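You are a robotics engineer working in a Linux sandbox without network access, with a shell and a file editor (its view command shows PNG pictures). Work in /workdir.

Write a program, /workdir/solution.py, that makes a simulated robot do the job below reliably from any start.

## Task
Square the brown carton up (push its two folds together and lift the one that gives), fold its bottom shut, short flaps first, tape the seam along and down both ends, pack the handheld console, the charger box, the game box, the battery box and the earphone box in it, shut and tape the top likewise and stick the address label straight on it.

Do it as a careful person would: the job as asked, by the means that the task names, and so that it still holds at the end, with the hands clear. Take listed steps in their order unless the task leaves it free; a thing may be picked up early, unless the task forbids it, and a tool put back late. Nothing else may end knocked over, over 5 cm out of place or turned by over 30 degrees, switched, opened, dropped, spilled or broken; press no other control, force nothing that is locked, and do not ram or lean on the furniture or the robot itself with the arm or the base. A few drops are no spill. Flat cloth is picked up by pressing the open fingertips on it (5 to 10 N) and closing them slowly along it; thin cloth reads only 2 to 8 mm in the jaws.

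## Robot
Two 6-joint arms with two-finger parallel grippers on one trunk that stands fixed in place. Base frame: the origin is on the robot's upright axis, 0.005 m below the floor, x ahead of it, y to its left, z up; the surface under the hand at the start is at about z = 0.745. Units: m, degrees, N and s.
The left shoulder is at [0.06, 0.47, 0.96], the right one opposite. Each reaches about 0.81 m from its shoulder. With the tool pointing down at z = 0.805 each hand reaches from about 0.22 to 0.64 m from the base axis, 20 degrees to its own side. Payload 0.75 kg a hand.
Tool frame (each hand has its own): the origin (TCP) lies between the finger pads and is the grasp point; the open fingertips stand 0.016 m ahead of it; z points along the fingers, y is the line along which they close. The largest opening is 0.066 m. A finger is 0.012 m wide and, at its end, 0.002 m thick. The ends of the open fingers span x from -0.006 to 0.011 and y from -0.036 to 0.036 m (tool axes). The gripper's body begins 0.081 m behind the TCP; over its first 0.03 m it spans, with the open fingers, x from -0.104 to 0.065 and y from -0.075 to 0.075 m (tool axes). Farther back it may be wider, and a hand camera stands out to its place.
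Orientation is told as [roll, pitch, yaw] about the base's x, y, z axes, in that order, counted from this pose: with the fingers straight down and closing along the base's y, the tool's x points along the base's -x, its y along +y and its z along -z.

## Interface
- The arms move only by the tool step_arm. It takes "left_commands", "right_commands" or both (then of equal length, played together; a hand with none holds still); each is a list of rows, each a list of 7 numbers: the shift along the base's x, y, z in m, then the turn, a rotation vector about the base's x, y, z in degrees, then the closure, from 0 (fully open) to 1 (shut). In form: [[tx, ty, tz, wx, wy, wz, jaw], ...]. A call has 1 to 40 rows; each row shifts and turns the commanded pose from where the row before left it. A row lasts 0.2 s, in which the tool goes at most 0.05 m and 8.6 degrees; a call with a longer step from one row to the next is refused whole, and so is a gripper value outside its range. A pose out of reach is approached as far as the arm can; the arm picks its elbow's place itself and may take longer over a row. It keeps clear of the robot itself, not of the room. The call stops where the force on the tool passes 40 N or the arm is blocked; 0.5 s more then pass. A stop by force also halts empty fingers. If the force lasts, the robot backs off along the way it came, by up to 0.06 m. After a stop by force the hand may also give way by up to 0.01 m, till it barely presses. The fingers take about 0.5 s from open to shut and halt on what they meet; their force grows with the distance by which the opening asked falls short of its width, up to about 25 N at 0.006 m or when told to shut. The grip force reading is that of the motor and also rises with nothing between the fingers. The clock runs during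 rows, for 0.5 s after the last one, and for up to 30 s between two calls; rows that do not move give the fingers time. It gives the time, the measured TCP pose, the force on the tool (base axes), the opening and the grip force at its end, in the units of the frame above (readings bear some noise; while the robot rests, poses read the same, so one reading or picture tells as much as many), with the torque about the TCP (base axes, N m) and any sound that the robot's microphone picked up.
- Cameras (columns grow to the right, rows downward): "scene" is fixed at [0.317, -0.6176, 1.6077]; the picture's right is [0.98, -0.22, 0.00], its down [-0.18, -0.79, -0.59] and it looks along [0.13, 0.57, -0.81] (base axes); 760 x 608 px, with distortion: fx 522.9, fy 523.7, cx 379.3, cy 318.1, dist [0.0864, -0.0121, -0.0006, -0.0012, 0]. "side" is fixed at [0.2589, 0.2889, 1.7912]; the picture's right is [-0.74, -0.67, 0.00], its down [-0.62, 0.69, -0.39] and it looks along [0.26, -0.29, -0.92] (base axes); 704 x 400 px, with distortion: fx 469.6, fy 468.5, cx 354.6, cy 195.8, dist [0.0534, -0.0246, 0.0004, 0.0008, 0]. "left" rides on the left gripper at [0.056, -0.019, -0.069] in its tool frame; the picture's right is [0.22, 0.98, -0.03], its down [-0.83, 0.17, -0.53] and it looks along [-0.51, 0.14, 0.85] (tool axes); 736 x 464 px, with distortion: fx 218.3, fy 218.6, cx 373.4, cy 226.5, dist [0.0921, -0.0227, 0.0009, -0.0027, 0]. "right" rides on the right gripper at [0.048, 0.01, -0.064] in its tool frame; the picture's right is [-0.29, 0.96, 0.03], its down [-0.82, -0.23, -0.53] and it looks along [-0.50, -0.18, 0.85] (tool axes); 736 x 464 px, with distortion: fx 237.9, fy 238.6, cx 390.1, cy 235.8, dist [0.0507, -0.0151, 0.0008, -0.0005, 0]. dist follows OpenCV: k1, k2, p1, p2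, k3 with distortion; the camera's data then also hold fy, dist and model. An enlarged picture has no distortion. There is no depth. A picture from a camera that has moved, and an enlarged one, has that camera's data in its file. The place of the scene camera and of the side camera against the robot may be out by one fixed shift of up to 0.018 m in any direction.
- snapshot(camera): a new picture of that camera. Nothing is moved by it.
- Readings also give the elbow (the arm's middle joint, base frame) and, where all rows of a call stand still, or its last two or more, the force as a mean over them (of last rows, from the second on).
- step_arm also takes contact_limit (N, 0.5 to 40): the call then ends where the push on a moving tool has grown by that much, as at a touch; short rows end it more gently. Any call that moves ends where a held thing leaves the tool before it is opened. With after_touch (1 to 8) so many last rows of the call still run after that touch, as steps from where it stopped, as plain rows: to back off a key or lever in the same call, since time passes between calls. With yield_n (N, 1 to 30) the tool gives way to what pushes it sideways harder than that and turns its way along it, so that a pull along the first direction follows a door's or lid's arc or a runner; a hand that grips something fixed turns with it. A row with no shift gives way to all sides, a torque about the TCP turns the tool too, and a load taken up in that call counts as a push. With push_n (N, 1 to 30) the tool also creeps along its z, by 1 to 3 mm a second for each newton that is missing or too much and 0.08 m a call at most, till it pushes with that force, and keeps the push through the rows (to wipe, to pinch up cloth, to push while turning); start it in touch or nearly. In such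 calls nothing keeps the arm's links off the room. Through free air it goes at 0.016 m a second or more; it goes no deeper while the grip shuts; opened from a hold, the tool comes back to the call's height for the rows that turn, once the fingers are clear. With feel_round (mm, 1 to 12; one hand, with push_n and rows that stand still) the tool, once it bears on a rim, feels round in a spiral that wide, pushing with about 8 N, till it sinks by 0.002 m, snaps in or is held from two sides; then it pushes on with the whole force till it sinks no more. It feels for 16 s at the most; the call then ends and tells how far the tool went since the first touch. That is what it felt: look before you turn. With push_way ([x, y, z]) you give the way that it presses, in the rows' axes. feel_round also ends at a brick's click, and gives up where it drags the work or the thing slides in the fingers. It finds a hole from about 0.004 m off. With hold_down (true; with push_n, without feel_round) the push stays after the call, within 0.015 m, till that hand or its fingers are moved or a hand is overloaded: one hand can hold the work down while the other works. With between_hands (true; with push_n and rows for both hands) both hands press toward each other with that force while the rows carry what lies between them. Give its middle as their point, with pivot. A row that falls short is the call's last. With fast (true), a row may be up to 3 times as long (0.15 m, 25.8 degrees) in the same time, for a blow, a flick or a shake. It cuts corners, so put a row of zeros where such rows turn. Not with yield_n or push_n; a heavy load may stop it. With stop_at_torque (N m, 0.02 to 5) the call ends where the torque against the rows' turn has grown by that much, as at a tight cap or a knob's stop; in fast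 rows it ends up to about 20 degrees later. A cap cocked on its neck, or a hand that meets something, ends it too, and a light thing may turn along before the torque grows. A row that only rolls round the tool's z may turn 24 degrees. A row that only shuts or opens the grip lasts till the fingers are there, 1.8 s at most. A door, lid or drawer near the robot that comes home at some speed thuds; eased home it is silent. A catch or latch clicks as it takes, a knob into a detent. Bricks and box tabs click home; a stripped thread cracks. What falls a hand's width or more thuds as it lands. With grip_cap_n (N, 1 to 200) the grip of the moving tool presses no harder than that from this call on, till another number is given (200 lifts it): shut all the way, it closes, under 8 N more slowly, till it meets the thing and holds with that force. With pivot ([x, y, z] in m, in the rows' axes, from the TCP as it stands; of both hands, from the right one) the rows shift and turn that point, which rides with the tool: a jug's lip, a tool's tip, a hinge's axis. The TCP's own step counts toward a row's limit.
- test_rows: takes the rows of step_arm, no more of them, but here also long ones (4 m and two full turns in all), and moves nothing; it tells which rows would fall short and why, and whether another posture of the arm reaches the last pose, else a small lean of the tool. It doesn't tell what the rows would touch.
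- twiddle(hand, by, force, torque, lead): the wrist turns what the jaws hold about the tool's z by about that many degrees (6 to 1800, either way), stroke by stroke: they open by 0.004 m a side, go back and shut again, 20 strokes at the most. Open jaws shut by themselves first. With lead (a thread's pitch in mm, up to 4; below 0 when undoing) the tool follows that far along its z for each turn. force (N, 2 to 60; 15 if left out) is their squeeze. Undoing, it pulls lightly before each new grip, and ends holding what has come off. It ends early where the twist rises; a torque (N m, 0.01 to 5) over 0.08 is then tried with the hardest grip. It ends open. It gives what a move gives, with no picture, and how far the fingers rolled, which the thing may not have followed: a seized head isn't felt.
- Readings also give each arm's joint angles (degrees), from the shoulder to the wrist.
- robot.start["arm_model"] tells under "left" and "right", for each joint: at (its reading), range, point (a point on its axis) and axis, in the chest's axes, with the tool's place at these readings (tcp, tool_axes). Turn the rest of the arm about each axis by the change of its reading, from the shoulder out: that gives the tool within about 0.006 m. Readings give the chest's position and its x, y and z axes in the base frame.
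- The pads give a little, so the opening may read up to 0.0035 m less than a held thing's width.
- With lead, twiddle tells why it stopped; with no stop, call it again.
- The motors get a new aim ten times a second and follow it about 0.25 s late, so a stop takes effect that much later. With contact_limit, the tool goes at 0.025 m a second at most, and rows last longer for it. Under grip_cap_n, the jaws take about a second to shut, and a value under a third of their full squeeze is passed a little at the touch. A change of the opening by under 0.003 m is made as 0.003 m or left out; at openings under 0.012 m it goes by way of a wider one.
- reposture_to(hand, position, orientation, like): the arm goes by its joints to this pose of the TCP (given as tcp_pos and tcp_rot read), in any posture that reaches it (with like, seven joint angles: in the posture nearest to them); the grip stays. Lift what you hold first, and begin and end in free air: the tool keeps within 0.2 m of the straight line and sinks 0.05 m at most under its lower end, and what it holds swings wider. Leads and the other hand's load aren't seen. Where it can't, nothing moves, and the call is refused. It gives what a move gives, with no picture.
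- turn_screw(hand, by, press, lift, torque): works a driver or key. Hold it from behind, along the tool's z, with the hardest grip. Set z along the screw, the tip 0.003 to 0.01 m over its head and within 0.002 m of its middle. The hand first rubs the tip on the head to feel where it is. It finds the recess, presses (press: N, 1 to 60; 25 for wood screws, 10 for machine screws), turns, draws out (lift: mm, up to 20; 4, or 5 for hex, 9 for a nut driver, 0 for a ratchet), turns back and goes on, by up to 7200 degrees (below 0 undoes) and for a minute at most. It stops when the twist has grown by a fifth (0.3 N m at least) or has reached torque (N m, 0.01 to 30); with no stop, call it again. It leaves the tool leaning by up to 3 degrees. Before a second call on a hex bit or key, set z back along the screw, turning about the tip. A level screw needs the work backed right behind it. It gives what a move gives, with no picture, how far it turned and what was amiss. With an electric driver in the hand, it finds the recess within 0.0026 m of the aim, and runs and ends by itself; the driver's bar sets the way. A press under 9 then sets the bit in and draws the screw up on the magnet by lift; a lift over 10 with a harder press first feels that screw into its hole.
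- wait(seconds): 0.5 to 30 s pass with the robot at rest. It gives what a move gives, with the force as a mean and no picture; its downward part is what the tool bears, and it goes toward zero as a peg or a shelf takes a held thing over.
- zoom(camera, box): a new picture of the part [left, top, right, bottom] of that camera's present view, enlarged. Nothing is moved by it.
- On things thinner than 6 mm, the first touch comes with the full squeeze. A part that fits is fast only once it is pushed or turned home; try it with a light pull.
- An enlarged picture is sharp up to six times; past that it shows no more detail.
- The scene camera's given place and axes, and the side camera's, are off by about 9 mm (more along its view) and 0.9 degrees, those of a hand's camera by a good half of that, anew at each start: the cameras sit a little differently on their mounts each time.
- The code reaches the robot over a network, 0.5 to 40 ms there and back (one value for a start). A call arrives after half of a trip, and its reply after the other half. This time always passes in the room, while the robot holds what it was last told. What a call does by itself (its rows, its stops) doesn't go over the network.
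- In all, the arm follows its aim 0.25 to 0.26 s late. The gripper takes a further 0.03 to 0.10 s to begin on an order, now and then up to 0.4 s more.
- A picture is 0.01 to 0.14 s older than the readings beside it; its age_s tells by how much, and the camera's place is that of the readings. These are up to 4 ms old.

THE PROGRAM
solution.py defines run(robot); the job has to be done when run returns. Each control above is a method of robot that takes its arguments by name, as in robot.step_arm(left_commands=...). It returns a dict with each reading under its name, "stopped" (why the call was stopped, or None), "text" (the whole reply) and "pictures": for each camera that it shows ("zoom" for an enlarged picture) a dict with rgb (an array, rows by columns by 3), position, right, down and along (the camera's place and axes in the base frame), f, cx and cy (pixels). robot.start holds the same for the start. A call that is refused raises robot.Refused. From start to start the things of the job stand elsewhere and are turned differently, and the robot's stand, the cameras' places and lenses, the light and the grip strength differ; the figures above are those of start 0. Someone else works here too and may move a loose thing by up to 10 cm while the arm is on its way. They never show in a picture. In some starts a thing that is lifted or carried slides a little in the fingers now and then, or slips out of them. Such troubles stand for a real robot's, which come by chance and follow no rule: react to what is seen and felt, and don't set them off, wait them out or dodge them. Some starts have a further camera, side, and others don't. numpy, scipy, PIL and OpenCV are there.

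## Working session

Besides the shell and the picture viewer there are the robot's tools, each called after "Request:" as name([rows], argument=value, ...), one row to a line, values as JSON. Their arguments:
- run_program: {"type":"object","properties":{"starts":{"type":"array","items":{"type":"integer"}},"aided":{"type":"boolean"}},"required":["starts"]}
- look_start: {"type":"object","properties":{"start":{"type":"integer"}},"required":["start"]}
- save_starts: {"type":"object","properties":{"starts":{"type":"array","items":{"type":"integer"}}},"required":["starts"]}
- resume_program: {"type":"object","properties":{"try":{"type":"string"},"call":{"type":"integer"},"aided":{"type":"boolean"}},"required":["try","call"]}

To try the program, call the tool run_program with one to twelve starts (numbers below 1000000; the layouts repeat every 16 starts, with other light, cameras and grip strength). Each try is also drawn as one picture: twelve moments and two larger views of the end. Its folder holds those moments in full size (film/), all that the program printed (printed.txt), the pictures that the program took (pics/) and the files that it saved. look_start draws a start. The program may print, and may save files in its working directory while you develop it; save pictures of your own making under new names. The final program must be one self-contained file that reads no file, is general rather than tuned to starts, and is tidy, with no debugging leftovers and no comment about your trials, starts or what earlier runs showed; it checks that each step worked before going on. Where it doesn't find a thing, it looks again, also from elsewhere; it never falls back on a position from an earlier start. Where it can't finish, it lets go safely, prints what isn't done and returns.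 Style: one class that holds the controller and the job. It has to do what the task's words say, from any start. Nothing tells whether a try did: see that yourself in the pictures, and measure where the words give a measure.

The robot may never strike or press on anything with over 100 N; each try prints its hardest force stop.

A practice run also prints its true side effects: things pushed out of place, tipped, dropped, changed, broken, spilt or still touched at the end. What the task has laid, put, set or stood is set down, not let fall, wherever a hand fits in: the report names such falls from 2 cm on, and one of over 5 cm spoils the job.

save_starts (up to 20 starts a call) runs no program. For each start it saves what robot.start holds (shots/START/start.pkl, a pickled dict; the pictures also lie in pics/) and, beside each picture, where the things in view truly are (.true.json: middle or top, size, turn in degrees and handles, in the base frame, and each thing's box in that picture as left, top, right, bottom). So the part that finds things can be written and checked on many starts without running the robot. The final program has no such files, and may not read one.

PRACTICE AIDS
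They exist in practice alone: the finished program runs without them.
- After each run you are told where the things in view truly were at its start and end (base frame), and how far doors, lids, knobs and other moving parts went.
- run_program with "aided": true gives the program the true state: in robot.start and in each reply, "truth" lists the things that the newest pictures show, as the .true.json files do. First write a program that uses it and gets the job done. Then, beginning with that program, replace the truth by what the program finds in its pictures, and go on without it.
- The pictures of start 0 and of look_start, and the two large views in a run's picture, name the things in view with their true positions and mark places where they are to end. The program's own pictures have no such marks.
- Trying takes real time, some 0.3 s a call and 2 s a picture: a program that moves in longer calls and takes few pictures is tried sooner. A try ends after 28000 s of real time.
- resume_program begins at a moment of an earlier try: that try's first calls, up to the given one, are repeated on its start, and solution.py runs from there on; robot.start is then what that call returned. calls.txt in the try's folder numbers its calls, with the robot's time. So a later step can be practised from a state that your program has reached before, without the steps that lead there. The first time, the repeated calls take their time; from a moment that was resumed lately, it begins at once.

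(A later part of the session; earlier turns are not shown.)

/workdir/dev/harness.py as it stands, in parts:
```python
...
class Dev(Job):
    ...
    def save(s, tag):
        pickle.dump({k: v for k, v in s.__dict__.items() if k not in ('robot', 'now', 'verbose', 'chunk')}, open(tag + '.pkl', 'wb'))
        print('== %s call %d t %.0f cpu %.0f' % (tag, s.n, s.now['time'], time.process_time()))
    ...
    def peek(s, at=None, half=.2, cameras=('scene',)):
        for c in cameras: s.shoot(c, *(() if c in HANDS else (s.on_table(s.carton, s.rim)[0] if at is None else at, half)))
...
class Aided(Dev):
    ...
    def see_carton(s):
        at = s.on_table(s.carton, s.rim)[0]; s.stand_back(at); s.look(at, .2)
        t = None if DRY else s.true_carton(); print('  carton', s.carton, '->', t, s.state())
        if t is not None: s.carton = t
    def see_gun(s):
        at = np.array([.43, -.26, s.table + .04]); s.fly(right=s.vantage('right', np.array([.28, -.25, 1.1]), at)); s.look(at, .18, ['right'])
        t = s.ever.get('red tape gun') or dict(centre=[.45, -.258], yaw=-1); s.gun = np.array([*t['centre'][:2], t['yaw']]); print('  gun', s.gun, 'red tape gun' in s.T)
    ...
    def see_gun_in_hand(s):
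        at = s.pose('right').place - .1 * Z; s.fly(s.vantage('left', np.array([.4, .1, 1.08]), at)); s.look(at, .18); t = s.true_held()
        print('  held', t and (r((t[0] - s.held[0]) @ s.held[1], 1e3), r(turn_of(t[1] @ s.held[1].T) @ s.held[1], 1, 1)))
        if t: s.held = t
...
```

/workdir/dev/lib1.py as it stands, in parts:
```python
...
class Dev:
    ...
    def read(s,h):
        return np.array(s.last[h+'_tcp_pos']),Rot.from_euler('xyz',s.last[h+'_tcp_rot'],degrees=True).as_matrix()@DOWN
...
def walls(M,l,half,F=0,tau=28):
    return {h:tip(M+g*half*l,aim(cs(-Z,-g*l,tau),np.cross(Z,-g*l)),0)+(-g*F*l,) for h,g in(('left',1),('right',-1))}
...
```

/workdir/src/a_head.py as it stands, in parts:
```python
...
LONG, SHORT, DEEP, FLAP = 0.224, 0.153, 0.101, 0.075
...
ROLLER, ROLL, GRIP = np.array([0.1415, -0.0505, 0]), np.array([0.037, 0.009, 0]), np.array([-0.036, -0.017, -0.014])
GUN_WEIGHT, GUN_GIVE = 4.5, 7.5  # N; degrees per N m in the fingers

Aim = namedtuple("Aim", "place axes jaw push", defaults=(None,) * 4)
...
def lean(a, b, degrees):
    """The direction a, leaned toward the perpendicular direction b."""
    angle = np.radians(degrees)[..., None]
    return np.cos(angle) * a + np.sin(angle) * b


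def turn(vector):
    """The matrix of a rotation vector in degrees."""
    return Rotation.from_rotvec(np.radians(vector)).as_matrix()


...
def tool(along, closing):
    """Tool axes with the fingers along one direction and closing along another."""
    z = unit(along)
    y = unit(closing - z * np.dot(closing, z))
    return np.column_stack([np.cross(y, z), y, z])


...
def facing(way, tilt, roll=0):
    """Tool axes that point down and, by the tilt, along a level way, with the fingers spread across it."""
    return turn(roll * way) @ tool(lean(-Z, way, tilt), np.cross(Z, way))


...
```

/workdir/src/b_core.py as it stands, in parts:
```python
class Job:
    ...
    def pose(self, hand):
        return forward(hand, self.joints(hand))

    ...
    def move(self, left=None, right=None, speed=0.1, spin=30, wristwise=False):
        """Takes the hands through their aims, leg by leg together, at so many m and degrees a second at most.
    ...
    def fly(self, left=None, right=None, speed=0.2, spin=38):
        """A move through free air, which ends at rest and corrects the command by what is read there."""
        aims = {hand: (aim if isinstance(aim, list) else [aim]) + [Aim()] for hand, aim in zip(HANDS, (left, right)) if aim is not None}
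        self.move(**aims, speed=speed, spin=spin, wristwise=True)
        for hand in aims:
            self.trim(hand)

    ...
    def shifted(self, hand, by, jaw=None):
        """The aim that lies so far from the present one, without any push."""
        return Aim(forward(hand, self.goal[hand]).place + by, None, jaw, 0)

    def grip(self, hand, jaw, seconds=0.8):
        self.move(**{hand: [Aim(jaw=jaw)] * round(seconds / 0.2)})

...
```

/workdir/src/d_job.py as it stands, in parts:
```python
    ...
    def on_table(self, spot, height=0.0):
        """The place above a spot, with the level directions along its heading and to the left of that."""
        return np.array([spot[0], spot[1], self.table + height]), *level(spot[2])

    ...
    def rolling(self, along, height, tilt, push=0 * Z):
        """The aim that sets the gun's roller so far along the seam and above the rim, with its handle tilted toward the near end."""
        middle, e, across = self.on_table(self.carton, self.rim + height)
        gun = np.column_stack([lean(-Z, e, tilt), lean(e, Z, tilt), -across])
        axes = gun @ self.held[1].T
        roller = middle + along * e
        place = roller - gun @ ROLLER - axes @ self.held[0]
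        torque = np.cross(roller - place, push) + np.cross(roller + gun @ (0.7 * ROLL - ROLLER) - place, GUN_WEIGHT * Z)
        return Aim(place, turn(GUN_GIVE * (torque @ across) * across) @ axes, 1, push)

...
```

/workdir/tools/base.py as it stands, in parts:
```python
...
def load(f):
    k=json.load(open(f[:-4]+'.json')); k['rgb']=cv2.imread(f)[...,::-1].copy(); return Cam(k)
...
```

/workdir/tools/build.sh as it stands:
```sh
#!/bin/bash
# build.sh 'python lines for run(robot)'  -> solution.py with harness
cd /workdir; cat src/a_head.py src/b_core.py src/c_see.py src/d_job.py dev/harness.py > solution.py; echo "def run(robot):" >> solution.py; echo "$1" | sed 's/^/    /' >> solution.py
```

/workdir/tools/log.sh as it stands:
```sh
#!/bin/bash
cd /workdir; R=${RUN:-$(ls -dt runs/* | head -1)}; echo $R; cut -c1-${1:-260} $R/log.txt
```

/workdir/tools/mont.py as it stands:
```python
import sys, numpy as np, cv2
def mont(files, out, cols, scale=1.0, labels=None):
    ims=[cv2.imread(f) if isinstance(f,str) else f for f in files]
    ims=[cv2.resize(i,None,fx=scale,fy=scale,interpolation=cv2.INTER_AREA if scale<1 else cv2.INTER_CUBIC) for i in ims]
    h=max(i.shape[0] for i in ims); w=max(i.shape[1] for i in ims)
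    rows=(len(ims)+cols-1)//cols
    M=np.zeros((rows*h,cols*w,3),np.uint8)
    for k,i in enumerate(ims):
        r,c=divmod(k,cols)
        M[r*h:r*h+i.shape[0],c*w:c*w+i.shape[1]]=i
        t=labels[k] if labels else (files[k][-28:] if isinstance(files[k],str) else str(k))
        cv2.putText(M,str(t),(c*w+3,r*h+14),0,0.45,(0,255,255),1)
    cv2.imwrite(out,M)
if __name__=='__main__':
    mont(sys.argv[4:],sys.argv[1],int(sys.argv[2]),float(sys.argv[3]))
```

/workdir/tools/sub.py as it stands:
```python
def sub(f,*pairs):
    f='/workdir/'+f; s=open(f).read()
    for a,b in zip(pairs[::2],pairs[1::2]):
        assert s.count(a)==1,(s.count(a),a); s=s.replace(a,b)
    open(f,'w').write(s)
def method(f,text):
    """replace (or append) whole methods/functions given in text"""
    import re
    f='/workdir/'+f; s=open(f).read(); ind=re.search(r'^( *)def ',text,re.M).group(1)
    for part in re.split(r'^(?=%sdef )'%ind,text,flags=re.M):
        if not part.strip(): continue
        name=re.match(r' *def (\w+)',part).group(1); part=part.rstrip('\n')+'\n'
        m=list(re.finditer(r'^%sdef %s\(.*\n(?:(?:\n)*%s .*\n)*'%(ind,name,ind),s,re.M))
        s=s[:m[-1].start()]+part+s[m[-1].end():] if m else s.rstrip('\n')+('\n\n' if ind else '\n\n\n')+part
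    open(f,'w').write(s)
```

```bash
cd /workdir
python3 - <<'E'
exec(open('tools/sub.py').read())
method('src/d_job.py','''
    def clamp(self, spot, height, apart=0.0, force=0):
        """The aims of the shut hands against the carton's end walls."""
        middle, e, _ = self.on_table(spot, height)
        roll = np.interp(spot[2], (-90, -35), (15, 38))
        return [Aim(middle - (LONG / 2 + 0.004 + apart) * way, turn(roll * e) @ tool(lean(-Z, way, 27), -e), 1, force * way) for way in (e, -e)]
''')
E
tools/build.sh "s=Aided(robot); drive(s,chain(s))"; python3 tools/dry2.py 9; tools/build.sh "s=Aided(robot,'056_start9/slide1'); drive(s,chain(s),'slide1','long1',('short1','slide1','long1'))"
```

```text
!! slide3 161 the left hand cannot get to [0.31 0.07 0.8 ]
[[-30, 22, 117, -49, 22, 16], [-31, 23, 116, -47, 21, 14], [-33, 23, 115, -46, 21, 11], [-39, 21, 120, -39, 10, -6], [-41, 21, 121, -23, 7, -25], [-44, 21, 121, 12, 5, -64], [-48, 21, 122, 59, 7, -116], [-53, 21, 121, 73, 14, -138], [-66, 27, 113, 67, 36, -150], [-74, 38, 94, 55, 58, -151], [-75, 37, 96, 55, 58, -152], [-76, 36, 98, 55, 58, -154]]
table 
open lz=46@20 gap=56@10
square lz=20@33 gap=48@31
stand lq3=46@43 lq5=13@43 lz=32@42
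short1 gap=43@56
slide1 lq5=17@65
long1 gap=29@73
tape1 lq3=47@110 rq5=19@114 gap=44@100
slide2 lq5=17@122
flip lz=43@132 rz=43@132
splay gap=43@139
short2 gap=43@152
slide3 lq5=5@161
long2 rq5=18@168 gap=29@169
tape2 rq5=18@199 rz=45@202 gap=42@196
t 397
```

Request:
resume_program(try="056_start9", call=112, aided=true)

```text
start 9: the program ran to its end; ended at 220 s after 17 calls; force stops 0; side effects: none; picture: runs/059_start9/film.png
truly, at the start (base frame, m): brown carton middle [0.445, 0.083, 0.742], turned -89.0 degrees; handheld console middle [0.365, 0.463, 0.758], turned -125.0 degrees; brown carton inside top [0.4, 0.082, 0.819], turned -89.0 degrees; charger box middle [0.446, 0.345, 0.766], turned 147.0 degrees; game box middle [0.476, 0.452, 0.758], turned -5.0 degrees; battery box middle [0.55, 0.344, 0.759], turned -125.0 degrees; earphone box middle [0.582, 0.459, 0.762], turned -120.0 degrees; address label middle [0.39, -0.376, 0.823], turned -91.0 degrees; brown carton back bottom flap middle [0.359, -0.069, 0.751], turned to 0.0 degrees (shut 90.0, open 0.0); brown carton right bottom flap middle [0.363, -0.104, 0.744], turned to -0.0 degrees (shut 90.0, open 0.0); brown carton back wall middle [0.448, -0.067, 0.751], turned to 178.0 degrees (shut 90.0, open 0.0); brown carton front bottom flap middle [0.356, 0.081, 0.742], turned to 0.0 degrees (shut 90.0, open 0.0); brown carton right wall middle [0.448, -0.102, 0.744], turned to 2.0 degrees (shut 90.0, open 0.0); brown carton left bottom flap middle [0.359, 0.116, 0.748], turned to 0.0 degrees (shut 90.0, open 0.0); brown carton left wall middle [0.444, 0.118, 0.748], turned to 2.0 degrees (shut 90.0, open 0.0); brown carton back top flap middle [0.536, -0.065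, 0.751], turned to 0.0 degrees (shut 90.0, open 0.0)
truly, at the end (base frame, m): brown carton middle [0.379, -0.079, 0.867], turned -35.0 degrees; handheld console middle [0.365, 0.463, 0.758], turned -125.0 degrees; brown carton inside top [0.424, -0.017, 0.911], turned -35.0 degrees; charger box middle [0.446, 0.345, 0.766], turned 147.0 degrees; game box middle [0.476, 0.452, 0.758], turned -5.0 degrees; battery box middle [0.55, 0.344, 0.759], turned -125.0 degrees; earphone box middle [0.582, 0.459, 0.762], turned -120.0 degrees; address label middle [0.39, -0.376, 0.823], turned -91.0 degrees; brown carton front bottom flap middle [0.395, -0.057, 0.944], turned to 45.7 degrees (shut 90.0, open 0.0); brown carton right bottom flap middle [0.484, -0.06, 0.915], turned to 87.0 degrees (shut 90.0, open 0.0); brown carton left bottom flap middle [0.364, 0.026, 0.915], turned to 86.9 degrees (shut 90.0, open 0.0); brown carton back bottom flap middle [0.451, 0.022, 0.942], turned to 50.2 degrees (shut 90.0, open 0.0); brown carton left wall middle [0.333, 0.048, 0.867], turned to 89.9 degrees (shut 90.0, open 0.0); brown carton right wall middle [0.515, -0.082, 0.867], turned to 89.9 degrees (shut 90.0, open 0.0); brown carton back wall middle [0.468, 0.046, 0.867], turned to 90.1 degrees (shut 90.0, open 0.0); brown carton front top flap middle [0.38, -0.078, 0.778], turned to 2.1 degrees (shut 90.0, open 0.0)
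truly, parts that move: brown carton back bottom flap turns from 90 (shut) to 0 (open) degrees: 0 at the start, -1 to 89.2 on the way, 50.2 at the end; brown carton right bottom flap turns from 90 (shut) to 0 (open) degrees: -0 at the start, -1.1 to 140.8 on the way, 87 at the end; brown carton back wall turns from 90 (shut) to 0 (open) degrees: 178 at the start, 90.1 to 178 on the way, 90.1 at the end; brown carton front bottom flap turns from 90 (shut) to 0 (open) degrees: 0 at the start, -1.5 to 81.7 on the way, 45.7 at the end; brown carton right wall turns from 90 (shut) to 0 (open) degrees: 2 at the start, 2 to 89.9 on the way, 89.9 at the end; brown carton left bottom flap turns from 90 (shut) to 0 (open) degrees: 0 at the start, 0 to 142.3 on the way, 86.9 at the end; brown carton left wall turns from 90 (shut) to 0 (open) degrees: 2 at the start, 2 to 89.9 on the way, 89.9 at the end; brown carton back top flap turns from 90 (shut) to 0 (open) degrees: 0 at the start, 0 to 0 on the way, 0 at the end
```

```bash
cd /workdir && tools/log.sh
```

```text
runs/059_start9
== slide1 call 112 t 186 cpu 0
   113 l [440, 200, 877] err [-1, 0, 2] F [1, -2, -1] w 0 q3 113 r [447, -64, 873] err [1, 4, -2] F [0, 0, 0] w 0 q3 91 backB=-1 backW=92 leftB=83 leftW=87 rightB=82 rightW=87 C[366, 67, 867] -89/90
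   114 l [315, 70, 876] err [0, 0, 1] F [0, 0, 0] w 0 q3 97 r [525, -102, 876] err [0, -1, 1] F [0, 1, -1] w 0 q3 72 backW=92 frontB=-1 leftB=83 leftW=87 rightB=82 rightW=87 C[367, -81, 867] -38/90
   115 l [311, 73, 934] err [0, -1, -1] F [0, 0, 0] w 0 q3 94 r [528, -106, 935] err [-1, -3, 0] F [1, 0, -1] w 0 q3 66 backB=-1 frontB=-1 leftB=83 leftW=87 rightB=82 rightW=87 C[367, -81, 867] -38/90
   116 l [324, 205, 1066] err [0, 0, 0] F [0, 0, 0] w 66 q3 95 r [342, -158, 1062] err [-1, -2, 1] F [1, 0, -1] w 66 q3 85 backB=-1 backW=92 frontB=-1 frontT=1 leftB=83 leftW=87 rightB=82 rightW=87 C[367, -81, 867] -38/90
  carton [  0.42   -0.015 -39.     -2.292  83.3    82.5    -1.      0.   ] -> [  0.416  -0.022 -37.674  -2.866  83.1    82.4    -1.     -1.5  ] backB=-1 backW=92 frontB=-1 frontT=1 leftB=83 leftW=87 rightB=82 rightW=87 C[367, -81, 867] -38/90
== long1 call 120 t 204 cpu 0
   121 l [434, 102, 971] err [1, 1, 2] F [1, 0, -1] w 66 q3 62 r [341, -97, 970] err [2, 1, 0] F [0, 1, -1] w 66 q3 104 backB=-1 backW=92 frontB=-1 frontT=1 leftB=83 leftW=87 rightB=82 rightW=87 C[367, -81, 867] -38/90
   122 l [383, 31, 930] err [1, -4, 8] F [0, -1, 4] w 66 q3 70 r [392, -31, 932] err [1, -1, 10] F [1, 0, 5] w 66 q3 87 backB=87 backW=90 frontB=79 leftB=89 leftW=89 rightB=89 rightW=89 C[380, -78, 867] -35/90
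   124 l [406, 65, 968] err [0, -1, -1] F [1, 0, 0] w 66 q3 65 r [367, -64, 969] err [1, -1, 0] F [0, 0, -1] w 66 q3 93 backB=50 backW=90 frontB=45 frontT=2 leftB=86 leftW=89 rightB=87 rightW=89 C[379, -79, 867] -35/90
   125 l [322, 203, 1064] err [-1, -1, -2] F [0, 0, 0] w 66 q3 95 r [340, -157, 1060] err [-2, 0, 0] F [1, 0, -1] w 66 q3 85 backB=50 backW=90 frontB=45 frontT=2 leftB=86 leftW=89 rightB=87 rightW=89 C[379, -79, 867] -35/90
  carton [  0.416  -0.022 -37.674  -2.866  83.1    82.4    50.     50.   ] -> [  0.424  -0.017 -35.605  -0.     86.9    87.     50.2    45.7  ] backB=50 backW=90 frontB=45 frontT=2 leftB=86 leftW=89 rightB=87 rightW=89 C[379, -79, 867] -35/90
== end call 129 t 219 cpu 1
```

```bash
cd /workdir
tools/build.sh "s=Aided(robot,'059_start9/end'); drive(s,chain(s),'tape1','tape1',('tape1',))"
```

```text
(no output)
```

Request:
resume_program(try="059_start9", call=129, aided=true)

```text
start 9: the program ran to its end; ended at 302 s after 40 calls; force stops 0; side effects: none; picture: runs/060_start9/film.png
truly, at the start (base frame, m): brown carton middle [0.445, 0.083, 0.742], turned -89.0 degrees; handheld console middle [0.365, 0.463, 0.758], turned -125.0 degrees; brown carton inside top [0.4, 0.082, 0.819], turned -89.0 degrees; charger box middle [0.446, 0.345, 0.766], turned 147.0 degrees; game box middle [0.476, 0.452, 0.758], turned -5.0 degrees; battery box middle [0.55, 0.344, 0.759], turned -125.0 degrees; earphone box middle [0.582, 0.459, 0.762], turned -120.0 degrees; address label middle [0.39, -0.376, 0.823], turned -91.0 degrees; brown carton back bottom flap middle [0.359, -0.069, 0.751], turned to 0.0 degrees (shut 90.0, open 0.0); brown carton right bottom flap middle [0.363, -0.104, 0.744],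 turned to -0.0 degrees (shut 90.0, open 0.0); brown carton back wall middle [0.448, -0.067, 0.751], turned to 178.0 degrees (shut 90.0, open 0.0); brown carton front bottom flap middle [0.356, 0.081, 0.742], turned to 0.0 degrees (shut 90.0, open 0.0); brown carton right wall middle [0.448, -0.102, 0.744], turned to 2.0 degrees (shut 90.0, open 0.0); brown carton left bottom flap middle [0.359, 0.116, 0.748], turned to 0.0 degrees (shut 90.0, open 0.0); brown carton left wall middle [0.444, 0.118, 0.748], turned to 2.0 degrees (shut 90.0, open 0.0); brown carton back top flap middle [0.536, -0.065, 0.751], turned to 0.0 degrees (shut 90.0, open 0.0)
truly, at the end (base frame, m): brown carton middle [0.285, -0.006, 0.867], turned -41.0 degrees; handheld console middle [0.365, 0.463, 0.758], turned -125.0 degrees; brown carton inside top [0.335, 0.052, 0.911], turned -41.0 degrees; charger box middle [0.446, 0.345, 0.766], turned 147.0 degrees; game box middle [0.476, 0.452, 0.758], turned -5.0 degrees; battery box middle [0.55, 0.344, 0.759], turned -125.0 degrees; earphone box middle [0.582, 0.459, 0.762], turned -120.0 degrees; address label middle [0.389, -0.376, 0.823], turned -90.0 degrees; brown carton left bottom flap middle [0.281, 0.097, 0.914], turned to 89.7 degrees (shut 90.0, open 0.0); brown carton back bottom flap middle [0.366, 0.077, 0.917], turned to 90.0 degrees (shut 90.0, open 0.0); brown carton right bottom flap middle [0.394, 0.002, 0.914], turned to 89.7 degrees (shut 90.0, open 0.0); brown carton left wall middle [0.254, 0.123, 0.867], turned to 87.4 degrees (shut 90.0, open 0.0); brown carton front bottom flap middle [0.31, 0.023, 0.917], turned to 90.1 degrees (shut 90.0, open 0.0); brown carton back wall middle [0.391, 0.105, 0.867], turned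 to 92.6 degrees (shut 90.0, open 0.0); brown carton right wall middle [0.422, -0.024, 0.867], turned to 87.4 degrees (shut 90.0, open 0.0); brown carton left top flap middle [0.254, 0.123, 0.782], turned to -0.0 degrees (shut 90.0, open 0.0)
truly, parts that move: brown carton back bottom flap turns from 90 (shut) to 0 (open) degrees: 0 at the start, -1 to 90.3 on the way, 90 at the end; brown carton right bottom flap turns from 90 (shut) to 0 (open) degrees: -0 at the start, -0 to 90.1 on the way, 89.7 at the end; brown carton back wall turns from 90 (shut) to 0 (open) degrees: 178 at the start, 89.9 to 178 on the way, 92.6 at the end; brown carton front bottom flap turns from 90 (shut) to 0 (open) degrees: 0 at the start, -1.5 to 90.3 on the way, 90.1 at the end; brown carton right wall turns from 90 (shut) to 0 (open) degrees: 2 at the start, 2 to 90.1 on the way, 87.4 at the end; brown carton left bottom flap turns from 90 (shut) to 0 (open) degrees: 0 at the start, 0 to 90.1 on the way, 89.7 at the end; brown carton left wall turns from 90 (shut) to 0 (open) degrees: 2 at the start, 2 to 90.1 on the way, 87.4 at the end; brown carton back top flap turns from 90 (shut) to 0 (open) degrees: 0 at the start, 0 to 1.4 on the way, 0.9 at the end
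```

```bash
cd /workdir && tools/log.sh
```

```text
runs/060_start9
== tape1 call 129 t 220 cpu 0
   130 r [323, -258, 1008] err [-1, -1, 0] F [0, 1, -1] w 66 q3 99 backB=50 frontB=45 leftB=86 leftW=89 rightB=87 rightW=89 C[379, -79, 867] -35/90
  gun [ 0.45  -0.258 -1.   ] True
   134 r [386, -273, 813] err [1, 1, -3] F [0, 0, -3] w 36 q3 132 frontB=45 frontT=2 leftB=86 rightW=89 C[379, -79, 867] -35/90
   135 r [411, -272, 770] err [-2, 2, 7] F [-14, -2, 16] w 36 q3 128 frontT=2 leftB=86 rightB=87 rightW=89 C[379, -79, 867] -35/90
   136 r [414, -274, 768] err [0, 1, 5] F [-6, -3, 9] w 22 q3 128 backB=50 frontT=2 leftB=86 rightW=89 C[379, -79, 867] -35/90
   137 r [414, -273, 964] err [0, 1, 1] F [1, 0, 0] w 22 q3 115 roller [306, -138, 36] slip [-1, 7, 0] box [424, -17, -36, 0, 87, 87, 50, 46]
   138 r [624, -148, 1100] err [1, 1, 3] F [2, 1, 1] w 22 q3 60 roller [168, 24, 21] slip [-1, 7, 0] box [424, -17, -36, 0, 87, 87, 50, 46]
   139 l [458, 27, 1050] err [-2, 2, 3] F [0, -1, 0] w 66 q3 68 roller [168, 24, 21] slip [-1, 7, 1] box [424, -17, -36, 0, 87, 87, 50, 46]
  held ([0, 5, -7], [-1.2, 6.7, 0.5])
   144 l [387, 10, 1000] err [3, -2, -1] F [0, -1, 0] w 66 q3 81 r [652, -174, 984] err [0, -1, 3] F [4, 0, 1] w 22 q3 47 roller [142, -1, -44] slip [0, 0, 0] box [424, -17, -36, 0, 87, 87, 50, 46]
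   145 l [383, 9, 925] err [0, -3, 4] F [2, -6, 20] w 64 q3 91 roller [141, -4, -45] slip [0, 0, 0] box [425, -16, -35, 0, 90, 90, 90, 90]
  heard 146 ['rip']
   146 l [383, 10, 925] err [0, -3, 4] F [-1, -5, 19] w 65 q3 91 r [640, -163, 982] err [0, 1, 1] F [8, -2, 1] w 22 q3 50 roller [127, -4, -49] slip [0, 0, 4] box [425, -16, -35, 0, 90, 90, 90, 90]
  heard 147 ['rip']
   147 r [601, -133, 1088] err [-4, 6, 1] F [1, 0, -1] w 22 q3 53 roller [104, -2, 30] slip [0, 0, 1] box [425, -15, -35, 0, 90, 90, 90, 90]
  heard 148 ['rip']
   148 l [383, 10, 925] err [0, -2, 4] F [2, -6, 17] w 65 q3 91 r [490, -58, 1087] err [15, -13, -24] F [8, -2, -1] w 25 q3 81 roller [127, -15, -5] slip [0, 0, 10] box [425, -14, -35, 0, 90, 90, 90, 90]
   149 l [382, 11, 949] err [-1, -1, -2] F [2, -1, -1] w 66 q3 88 roller [162, 7, -12] slip [0, 0, -1] box [341, 46, -41, 0, 90, 90, 90, 90]
   150 l [419, 54, 952] err [0, 0, 1] F [2, -2, 1] w 66 q3 56 roller [162, 7, -12] slip [0, 0, -1] box [341, 46, -41, 0, 90, 90, 90, 90]
   151 l [419, 55, 921] err [0, 1, 0] F [-2, 2, 13] w 66 q3 60 roller [163, 7, -12] slip [0, 0, -1] box [340, 46, -41, 0, 90, 90, 90, 90]
  heard 152 ['rip']
   152 r [305, 75, 1099] err [2, -2, -6] F [1, 1, 5] w 26 q3 75 roller [46, -15, 17] slip [1, -5, 12] box [338, 48, -41, -3, 90, 90, 90, 90]
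  heard 153 ['snap']
   153 r [224, 134, 1049] err [1, 0, 5] F [0, 1, 3] w 24 q3 63 roller [8, -17, 17] slip [1, -5, 8] box [338, 48, -41, -3, 90, 90, 90, 90]
   154 l [419, 55, 921] err [-1, 0, 0] F [8, -4, 16] w 66 q3 60 r [236, 127, 1045] err [11, -6, 5] F [0, 1, 2] w 22 q3 64 roller [27, -13, 16] slip [1, -4, 3] box [338, 48, -41, -3, 90, 90, 90, 90]
  heard 155 ['rip']
   155 r [238, 130, 1010] err [12, -3, 15] F [0, -2, 7] w 25 q3 67 roller [46, -12, 18] slip [1, -6, 12] box [338, 48, -41, -3, 90, 90, 90, 90]
   156 r [277, 99, 1061] err [11, -5, 31] F [-1, -1, 10] w 26 q3 77 roller [64, -10, 17] slip [1, -7, 14] box [338, 48, -41, -3, 90, 90, 90, 90]
   157 l [419, 55, 921] err [-1, 0, 0] F [-6, 3, 10] w 66 q3 60 r [255, 115, 1054] err [8, -2, 24] F [1, 3, 11] w 30 q3 74 roller [42, -18, 16] slip [2, -9, 20] box [338, 48, -41, -3, 90, 90, 90, 90]
  heard 158 ['snap']
   158 r [271, 99, 1141] err [0, -2, -1] F [1, 4, 1] w 22 q3 61 roller [-43, -55, 40] slip [2, -13, -1] box [338, 48, -41, -3, 90, 90, 90, 90]
   159 l [420, 56, 980] err [1, 1, -1] F [3, -2, 0] w 66 q3 51 roller [-41, -55, 40] slip [2, -13, 0] box [338, 49, -41, -2, 90, 90, 90, 90]
   160 r [415, -274, 794] err [2, 1, 1] F [-4, 0, 2] w 22 q3 127 roller [441, -92, -136] slip [-1, 3, -1] box [338, 50, -41, -2, 87, 90, 90, 90]
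   161 r [414, -276, 764] err [0, -2, -1] F [-5, -3, 3] w 22 q3 128 roller [441, -93, -139] slip [1, -6, -1] box [338, 50, -41, -2, 87, 90, 90, 90]
   162 r [414, -276, 762] err [0, -2, -1] F [-3, -3, 3] w 22 q3 128 backB=90 backW=92 frontB=90 rightB=89 rightW=87 C[285, -6, 867] -41/90
   163 r [413, -273, 762] err [-1, 2, -1] F [0, 3, -2] w 36 q3 128 backB=90 backW=92 frontB=90 rightB=89 rightW=87 C[285, -6, 867] -41/90
   164 r [383, -273, 913] err [-3, 1, -3] F [0, 2, 0] w 37 q3 125 backB=90 backW=92 frontB=90 leftB=89 rightB=89 rightW=87 C[285, -6, 867] -41/90
   165 l [325, 203, 1064] err [0, -2, -2] F [1, 0, -1] w 66 q3 95 r [343, -157, 1059] err [-1, 0, -2] F [0, 1, 1] w 66 q3 85 backB=90 backW=92 frontB=90 leftB=89 leftW=87 rightB=89 rightW=87 C[285, -6, 867] -41/90
  carton [  0.424  -0.017 -35.605  -0.     90.     90.     90.     90.   ] -> [  0.338   0.049 -41.348  -2.433  89.7    89.7    90.     90.1  ] backB=90 backW=92 frontB=90 leftB=89 leftW=87 rightB=89 rightW=87 C[285, -6, 867] -41/90
== end call 169 t 302 cpu 1
```

```bash
cd /workdir && python3 tools/mont.py tmp/m.png 2 0.9 $(ls runs/060_start9/pics/*.png | tail -4)
```

```text
(no output)
```

View /workdir/tmp/m.png

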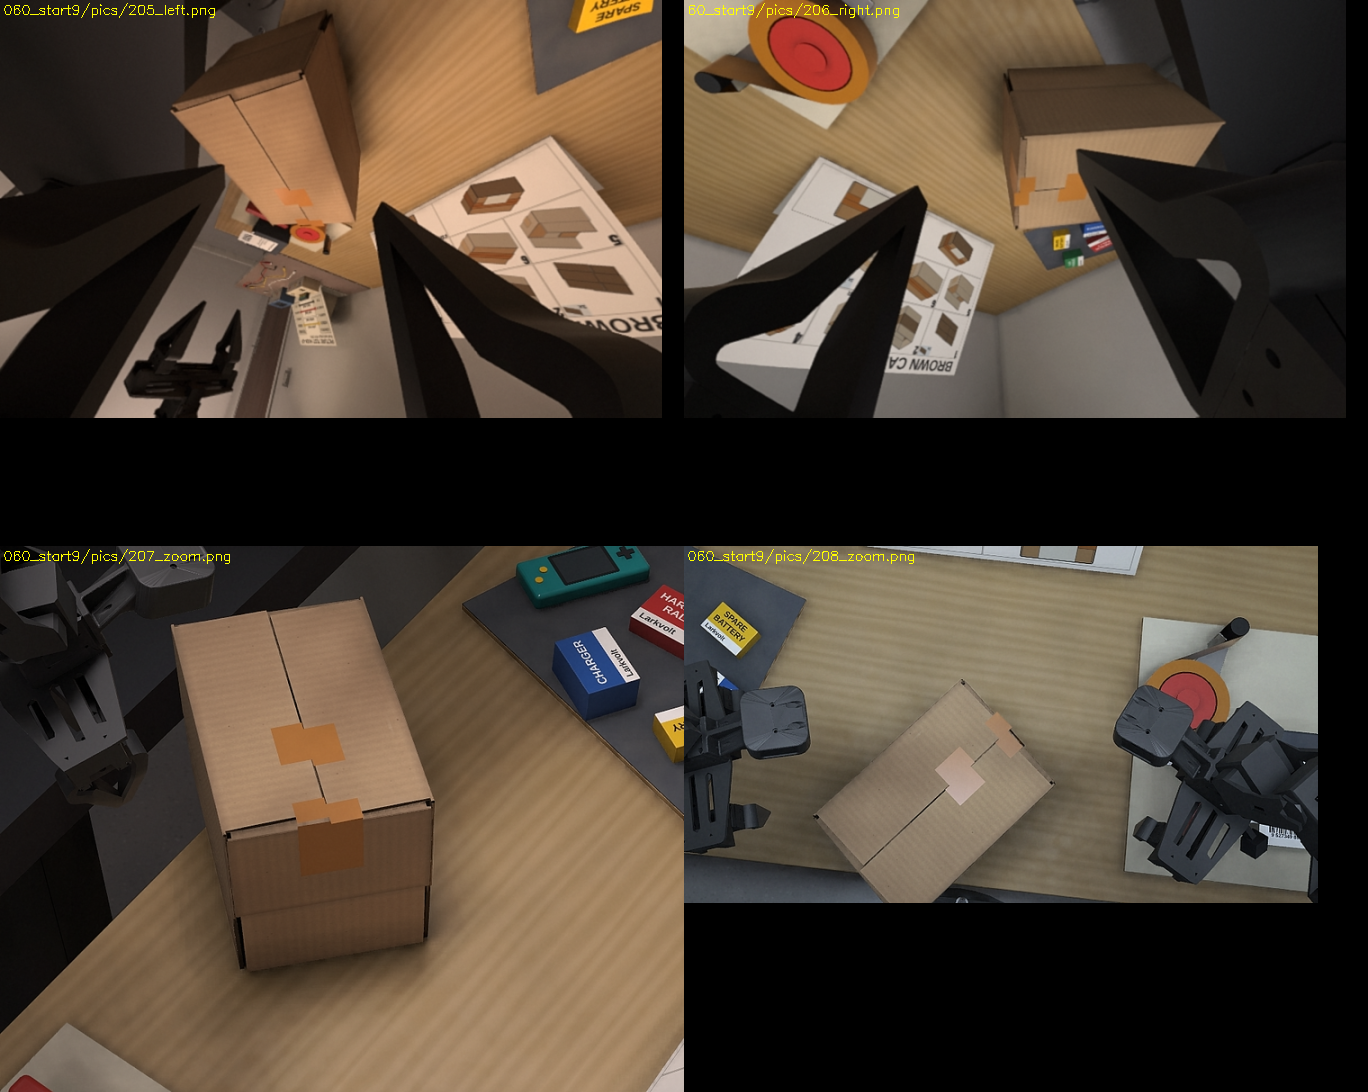

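```bash
cd /workdir && cat dev/e26.py | cut -c1-250; cut -c1-230 runs/041_start9/log.txt | tail -40
```

```text
def run(robot):
    d=Dev(robot,'040_start9/a'); d.snap('side'); regrip(d); M,e,l=box(d); B=np.c_[e,l,Z]
    R=aim(cs(-Z,e,35),l); Q=M-.05*e
    def to(u,h,t,F=0*Z,pic=0,FL=None):
        d.go(right=gunpose(d,M+u*e+h*Z,-e,t)+(None,4.5*Z+F),left=None if FL is None else (None,None,None,FL),v=.008,w=4); held=d.held
        if pic: d.zoom('scene',M+.0*e,.16)
        regrip(d,(u,h,t)); print('       Ftrue',np.round(force(d,'right')@B+4.5*Z,1),'M',np.round(d.last['right_moment']@B,2),np.round(joints(d.last,'right')))
        d.held=held
    to(.125,-.05,-50,-7*e,FL=-16*Z+6*e); to(.123,0,-45,-7*e); to(.121,.012,-35,-6*e); to(.117,.022,-25,-3*e,FL=-14*Z); to(.107,.02,-15); to(.105,.014,-5,-8*Z);  to(.07,.014,10,-8*Z,1); d.save('c')
    d.go(left=tip(Q+.03*Z,R)+(0,),v=.01); d.angles()
    R=aim(-Z-.65*l+.45*e,l); Q=M+.055*l
    d.go(left=[tip(Q+.04*Z-.03*e,R,1),tip(Q+.02*Z,R)]); d.go(left=tip(Q+.004*Z,R)+(-14*Z,),v=.01); d.save('d')
    to(0,.014,12,-8*Z); to(-.06,.014,15,-8*Z); to(-.105,.014,25,-8*Z,1); d.save('e')
    to(-.12,.014,35,-7*Z,FL=-16*Z-4*e); to(-.132,.008,45,-4*Z); to(-.132,-.008,52); to(-.123,-.01,57,7*e); to(-.123,-.03,57,7*e); to(-.123,-.05,57,7*e,1); d.save('f')
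    to(-.125,-.05,50,6*e); to(-.125,-.05,40,5*e); to(-.127,-.05,33,4*e); d.save('g'); to(-.15,-.05,33); to(-.16,.03,20,pic=1)
    d.go(left=[tip(Q+.05*Z,R,0)+(0,)]); fly(d,right=gunpose(d,M+.1*e-.15*l+.08*Z,-e,-10)); fly(d,left=campose(d,'left',M-.22*e+.03*l+.1*Z,M-.13*e-.06*Z,e)); d.snap('left'); d.zoom('side',M,.15); d.save('h')
  !! ['heard: rip, rip']
(0, 0.014, 12) slip(abc) [-0.9  4.9 -0.2] roller [-12.   4.  13.] F [ 2. -8.  2.] w 0.0217 box [0.3935 0.002  0.917 ] -38 [90.3, 90.3] []
       Ftrue [ 0.5  1.8 10.9] M [0.07 0.08 0.07] [ 58.  12.  78. -15.  41.  15.]
  !! ['heard: rip, rip']
(-0.06, 0.014, 15) slip(abc) [-0.8  4.6 -0.4] roller [-71.   2.  14.] F [ 4. -7.  2.] w 0.0217 box [0.3935 0.002  0.917 ] -38 [90.3, 90.3] []
       Ftrue [ 0.7  3.1 10.6] M [ 0.1  -0.05  0.09] [ 68.  15.  74. -27.  46.  27.]
  !! ['heard: rip']
(-0.105, 0.014, 25) slip(abc) [-0.7  3.9  0.5] roller [-124.   -1.    1.] F [ 3. -7. -5.] w 0.022 box [0.3935 0.002  0.917 ] -38 [90.3, 90.3] []
       Ftrue [-3.7  4.   3.6] M [0.09 0.16 0.07] [ 80.  24.  63. -40.  58.  35.]
SAVED e call 175 t 294.2
(-0.12, 0.014, 35) slip(abc) [-0.7  3.9 -0.1] roller [-134.   -3.   -8.] F [  9. -11.  -9.] w 0.0217 box [0.393  0.0015 0.917 ] -38 [90.3, 90.3] []
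       Ftrue [0.  1.6 0.5] M [0.15 0.18 0.1 ] [ 86.  33.  54. -48.  67.  33.]
(-0.132, 0.008, 45) slip(abc) [-0.8  4.1  0.2] roller [-146.   -1.  -12.] F [ 11. -13.  -8.] w 0.0217 box [0.393  0.0015 0.917 ] -38 [90.3, 90.3] []
       Ftrue [-4.1  4.3  2.3] M [0.01 0.43 0.19] [ 91.  43.  42. -55.  74.  30.]
(-0.132, -0.008, 52) slip(abc) [-0.7  3.9  0.1] roller [-144.   -1.  -21.] F [ 2. -2. -3.] w 0.0217 box [0.393  0.0015 0.917 ] -38 [90.3, 90.3] []
       Ftrue [-14.8  17.    6.7] M [-0.09  0.32  0.01] [ 93.  48.  39. -60.  77.  29.]
(-0.123, -0.01, 57) slip(abc) [-0.7  3.9 -1.1] roller [-130.    1.  -28.] F [  8. -12.  -5.] w 0.0217 box [0.393  0.0015 0.917 ] -38 [90.3, 90.3] []
       Ftrue [-9.2  7.4  3.9] M [-0.08  0.67  0.15] [ 93.  51.  38. -64.  78.  28.]
(-0.123, -0.03, 57) slip(abc) [-0.8  4.2 -0.6] roller [-128.    1.  -52.] F [-4.  3. -1.] w 0.0217 box [0.393  0.0015 0.917 ] -38 [90.3, 90.3] []
       Ftrue [-2.3  1.   0.1] M [-0.17  0.41 -0.1 ] [ 93.  51.  42. -65.  76.  32.]
(-0.123, -0.05, 57) slip(abc) [-0.7  3.7 -0. ] roller [-126.    1.  -66.] F [-4.  1.  0.] w 0.0217 box [0.393  0.0015 0.917 ] -38 [90.3, 90.3] []
       Ftrue [-2.3 -1.7  1.4] M [-0.14  0.56 -0.14] [ 93.  51.  45. -66.  76.  36.]
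SAVED f call 182 t 302.7
  !! ['heard: snap', 'stopped in row 3 (right hand): the force on the tool passed its limit at 40 N (the readings are from after the stop); the commanded pose is now the measured one']
(-0.125, -0.05, 50) slip(abc) [-0.8  4.4 -0.6] roller [-133.   -5. -104.] F [ 8. -9. -4.] w 0.0217 box [0.3935 0.001  0.917 ] -38 [90.3, 90.3] []
       Ftrue [  9.2 -11.3  -3.1] M [0.12 0.31 0.23] [ 92.  50.  50. -62.  72.  38.]
  !! ['stopped in row 5 (right hand): the force on the tool passed its limit at 40 N (the readings are from after the stop); the commanded pose is now the measured one']
(-0.125, -0.05, 40) slip(abc) [-0.7  3.7 -0.6] roller [-139.   -8. -122.] F [ 6. -8. -6.] w 0.0217 box [0.3945 0.001  0.917 ] -37 [90.3, 90.3] []
       Ftrue [ 7.9 -9.5 -4.3] M [0.09 0.25 0.22] [ 91.  50.  52. -60.  69.  40.]
  !! ['stopped in row 5 (right hand): the force on the tool passed its limit at 40 N (the readings are from after the stop); the commanded pose is now the measured one']
(-0.127, -0.05, 33) slip(abc) [-0.8  4.3 -0.8] roller [-145.  -14. -143.] F [ 6. -6. -3.] w 0.0217 box [ 0.4035 -0.006   0.917 ] -39 [90.3, 90.3] []
       Ftrue [ 7.2 -7.6 -1.8] M [0.04 0.34 0.19] [ 90.  49.  54. -58.  68.  42.]
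SAVED g call 185 t 307.1
  !! ['stopped in row 6 (right hand): the force on the tool passed its limit at 40 N (the readings are from after the stop); the commanded pose is now the measured one']
(-0.15, -0.05, 33) slip(abc) [-0.8  4.2 -0.5] roller [-153.  -18. -151.] F [ 6. -7. -4.] w 0.0217 box [ 0.4035 -0.006   0.917 ] -39 [90.3, 90.3] []
       Ftrue [ 7.3 -8.5 -2.3] M [0.11 0.28 0.17] [ 90.  49.  55. -56.  66.  43.]
  !! ['stopped in row 6 (right hand): the force on the tool passed its limit at 40 N (the readings are from after the stop); the commanded pose is now the measured one']
(-0.16, 0.03, 20) slip(abc) [-0.7  3.9 -0.8] roller [-154.  -22. -163.] F [ 2. -2. -3.] w 0.0217 box [ 0.404 -0.006  0.917] -39 [90.3, 90.3] []
       Ftrue [ 3.  -3.6 -1.8] M [-0.01  0.32  0.1 ] [ 89.  48.  56. -54.  65.  43.]
SAVED h call 193 t 316.8
```

```bash
cd /workdir
python3 - <<'E'
exec(open('tools/sub.py').read())
sub('src/a_head.py',"GUN_WEIGHT, GUN_GIVE = 4.5, 7.5  # N; degrees per N m in the fingers","GUN_WEIGHT, GUN_HOLD, GUN_GIVE = 4.5, 0.45, 12  # N; N m that the fingers bear, and degrees per N m beyond that")
method('src/d_job.py','''
    def at_gun(self, height=0.0, back=0.0, jaw=None, leaning=0):
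        """The aim at which the right hand has the handle of the gun as it lies; it may lean away from the label feeder."""
        middle, a, b = self.on_table(self.gun, 0.037 + height)
        axes = turn(-leaning * a) @ tool(lean(-Z, a, np.interp(self.rim, (0.1, 0.18), (34, 28))), -b)
        return Aim(middle + GRIP @ np.array([a, b, Z]) - leaning / 4000 * b - back * lean(-Z, a, 30), axes, jaw)

    def take_gun(self):
        self.see_gun()
        self.fly(right=[self.at_gun(0.1, 0.07, 0.45, 9), self.at_gun(0, 0.07, 0.45, 9)])
        self.move(right=[self.at_gun(0, 0, 0.45, 9), self.at_gun(0, 0, 0.58, 8), self.at_gun()], speed=0.06, spin=12)
        self.grip("right", 1)
        hand, (middle, a, b) = self.pose("right"), self.on_table(self.gun, 0.037)
        self.held = (middle - hand.place) @ hand.axes, hand.axes.T @ np.column_stack([a, b, Z])
        self.load["right"] = GUN_WEIGHT
        self.move(right=[self.at_gun(0.02), self.at_gun(0.2)])

    def tape(self):
        """Rolls tape up the far end, along the seam and down the near end, while the left hand holds the flaps shut."""
        self.take_gun()
        middle, e, across = self.on_table(self.carton, self.rim + 0.006)
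        self.fly(right=self.rolling(0.16, 0.02, -15))
        self.see_gun_in_hand()
        astride, aside = middle - 0.05 * e, middle - 0.045 * e + 0.055 * across
        self.fly(Aim(astride + 0.08 * Z, facing(e, 35), 0), self.rolling(0.14, -0.05, -45))
        self.move([Aim(astride + 0.02 * Z), Aim(astride, push=-14 * Z)], speed=0.06)
        pace = dict(speed=0.04, spin=20)
        self.move([Aim(), Aim(push=6 * e - 14 * Z)], [self.rolling(0.125, -0.052, -45), self.rolling(0.125, -0.052, -45, -7 * e)], **pace)
        self.move(right=self.rolling(0.125, 0.004, -45, -7 * e), **pace)
        self.move(Aim(push=-14 * Z), [self.rolling(0.128, 0.006, -40), self.rolling(0.125, 0.028, -20), self.rolling(0.092, 0.026, 8)], **pace)
        self.move(right=[self.rolling(0.092, 0.016, 10), self.rolling(0.092, 0.016, 10, -8 * Z)], **pace)
        self.move(right=self.rolling(0.112, 0.016, 10, -7 * Z), **pace)
        self.move(right=[self.rolling(0.114, 0.026, 10), self.rolling(0.092, 0.026, 10), self.rolling(0.092, 0.016, 10, -8 * Z)], **pace)
        self.move(right=self.rolling(0.05, 0.016, 10, -8 * Z), **pace)
        self.move(Aim(astride + 0.03 * Z, push=0), speed=0.05)
        self.fly(Aim(aside + 0.03 * Z, facing(across, -35)))
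        self.move([Aim(aside + 0.003 * Z), Aim(aside, push=-15 * Z)], speed=0.05)
        self.move(right=[self.rolling(-0.06, 0.016, 15, -8 * Z), self.rolling(-0.095, 0.016, 22, -8 * Z)], **pace)
        self.peek(); self.save('near')
        self.move(right=[self.rolling(-0.12, 0.016, 28, -7 * Z), self.rolling(-0.132, 0.004, 42), self.rolling(-0.13, -0.002, 52)], **pace)
        self.move(Aim(push=-7 * e - 16 * Z), self.rolling(-0.125, -0.006, 53, 8 * e), **pace)
        self.move(right=self.rolling(-0.125, -0.052, 53, 8 * e), **pace)
        self.move(right=[self.rolling(-0.125, -0.052, 45, 6 * e), self.rolling(-0.127, -0.052, 33, 4 * e)], **pace)
        self.move(Aim(push=-14 * Z), self.rolling(-0.15, -0.05, 33), **pace)
        self.move(right=self.rolling(-0.16, 0.05, 20))
        self.move(self.shifted("left", 0.06 * Z))
        self.put_gun_back()
        self.carton[4:] = 90
        self.see_carton()

    def put_gun_back(self):
        self.fly(right=[self.rolling(0.15, 0.06, -10), self.at_gun(0.22), self.at_gun(0.03)])
        self.move(right=self.at_gun(0.002), speed=0.03)
        self.load["right"] = 0
        self.move(right=self.at_gun())
        self.grip("right", 0.58)
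        self.move(right=[self.at_gun(0, 0, 0.5, 9), self.at_gun(0, 0.07, 0.5, 9), self.at_gun(0.1, 0.07, 0.5, 9)], spin=15)
''')
sub('src/d_job.py',"""        torque = np.cross(roller - place, push) + np.cross(roller + gun @ (0.7 * ROLL - ROLLER) - place, GUN_WEIGHT * Z)
        return Aim(place, turn(GUN_GIVE * (torque @ across) * across) @ axes, 1, push)""","""        torque = (np.cross(roller - place, push) + np.cross(roller + gun @ (0.7 * ROLL - ROLLER) - place, GUN_WEIGHT * Z)) @ across
        return Aim(place, turn(GUN_GIVE * (torque - np.clip(torque, -GUN_HOLD, GUN_HOLD)) * across) @ axes, 1, push)""")
E
tools/build.sh "s=Aided(robot); drive(s,chain(s))"; python3 tools/dry2.py 9 | grep -A1 tape; tools/build.sh "s=Aided(robot,'059_start9/end'); drive(s,chain(s),'tape1','tape1',('tape1',))"
```

```text
tape1 lq3=47@115 rq5=19@120 gap=41@104
slide2 lq5=17@128
--
tape2 rq5=18@208 rz=40@213 gap=39@206
t 413
```

Request:
resume_program(try="059_start9", call=129, aided=true)

```text
start 9: the program ran to its end; ended at 310 s after 45 calls; force stops 0; side effects: none; picture: runs/061_start9/film.png
truly, at the start (base frame, m): brown carton middle [0.445, 0.083, 0.742], turned -89.0 degrees; handheld console middle [0.365, 0.463, 0.758], turned -125.0 degrees; brown carton inside top [0.4, 0.082, 0.819], turned -89.0 degrees; charger box middle [0.446, 0.345, 0.766], turned 147.0 degrees; game box middle [0.476, 0.452, 0.758], turned -5.0 degrees; battery box middle [0.55, 0.344, 0.759], turned -125.0 degrees; earphone box middle [0.582, 0.459, 0.762], turned -120.0 degrees; address label middle [0.39, -0.376, 0.823], turned -91.0 degrees; brown carton back bottom flap middle [0.359, -0.069, 0.751], turned to 0.0 degrees (shut 90.0, open 0.0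); brown carton right bottom flap middle [0.363, -0.104, 0.744], turned to -0.0 degrees (shut 90.0, open 0.0); brown carton back wall middle [0.448, -0.067, 0.751], turned to 178.0 degrees (shut 90.0, open 0.0); brown carton front bottom flap middle [0.356, 0.081, 0.742], turned to 0.0 degrees (shut 90.0, open 0.0); brown carton right wall middle [0.448, -0.102, 0.744], turned to 2.0 degrees (shut 90.0, open 0.0); brown carton left bottom flap middle [0.359, 0.116, 0.748], turned to 0.0 degrees (shut 90.0, open 0.0); brown carton left wall middle [0.444, 0.118, 0.748], turned to 2.0 degrees (shut 90.0, open 0.0); brown carton back top flap middle [0.536, -0.065, 0.751], turned to 0.0 degrees (shut 90.0, open 0.0)
truly, at the end (base frame, m): brown carton middle [0.379, -0.075, 0.867], turned -35.0 degrees; handheld console middle [0.365, 0.463, 0.758], turned -125.0 degrees; brown carton inside top [0.423, -0.012, 0.911], turned -35.0 degrees; charger box middle [0.446, 0.345, 0.766], turned 147.0 degrees; game box middle [0.476, 0.452, 0.758], turned -5.0 degrees; battery box middle [0.55, 0.344, 0.759], turned -125.0 degrees; earphone box middle [0.582, 0.459, 0.762], turned -120.0 degrees; address label middle [0.39, -0.376, 0.823], turned -91.0 degrees; brown carton front bottom flap middle [0.401, -0.044, 0.917], turned to 90.3 degrees (shut 90.0, open 0.0); brown carton right bottom flap middle [0.484, -0.054, 0.913], turned to 90.0 degrees (shut 90.0, open 0.0); brown carton left bottom flap middle [0.363, 0.03, 0.913], turned to 90.0 degrees (shut 90.0, open 0.0); brown carton back bottom flap middle [0.446, 0.019, 0.917], turned to 90.3 degrees (shut 90.0, open 0.0); brown carton left wall middle [0.332, 0.052, 0.867], turned to 89.6 degrees (shut 90.0, open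 0.0); brown carton right wall middle [0.515, -0.076, 0.867], turned to 89.6 degrees (shut 90.0, open 0.0); brown carton back wall middle [0.468, 0.05, 0.867], turned to 90.4 degrees (shut 90.0, open 0.0); brown carton front top flap middle [0.379, -0.075, 0.778], turned to 0.6 degrees (shut 90.0, open 0.0)
truly, parts that move: brown carton back bottom flap turns from 90 (shut) to 0 (open) degrees: 0 at the start, 0 to 90.3 on the way, 90.3 at the end; brown carton right bottom flap turns from 90 (shut) to 0 (open) degrees: -0 at the start, -0 to 90 on the way, 90 at the end; brown carton back wall turns from 90 (shut) to 0 (open) degrees: 178 at the start, 90.1 to 178 on the way, 90.4 at the end; brown carton front bottom flap turns from 90 (shut) to 0 (open) degrees: 0 at the start, 0 to 90.3 on the way, 90.3 at the end; brown carton right wall turns from 90 (shut) to 0 (open) degrees: 2 at the start, 2 to 89.9 on the way, 89.6 at the end; brown carton left bottom flap turns from 90 (shut) to 0 (open) degrees: 0 at the start, 0 to 90.1 on the way, 90 at the end; brown carton left wall turns from 90 (shut) to 0 (open) degrees: 2 at the start, 2 to 89.9 on the way, 89.6 at the end; brown carton back top flap turns from 90 (shut) to 0 (open) degrees: 0 at the start, 0 to 2.9 on the way, 2 at the end
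```

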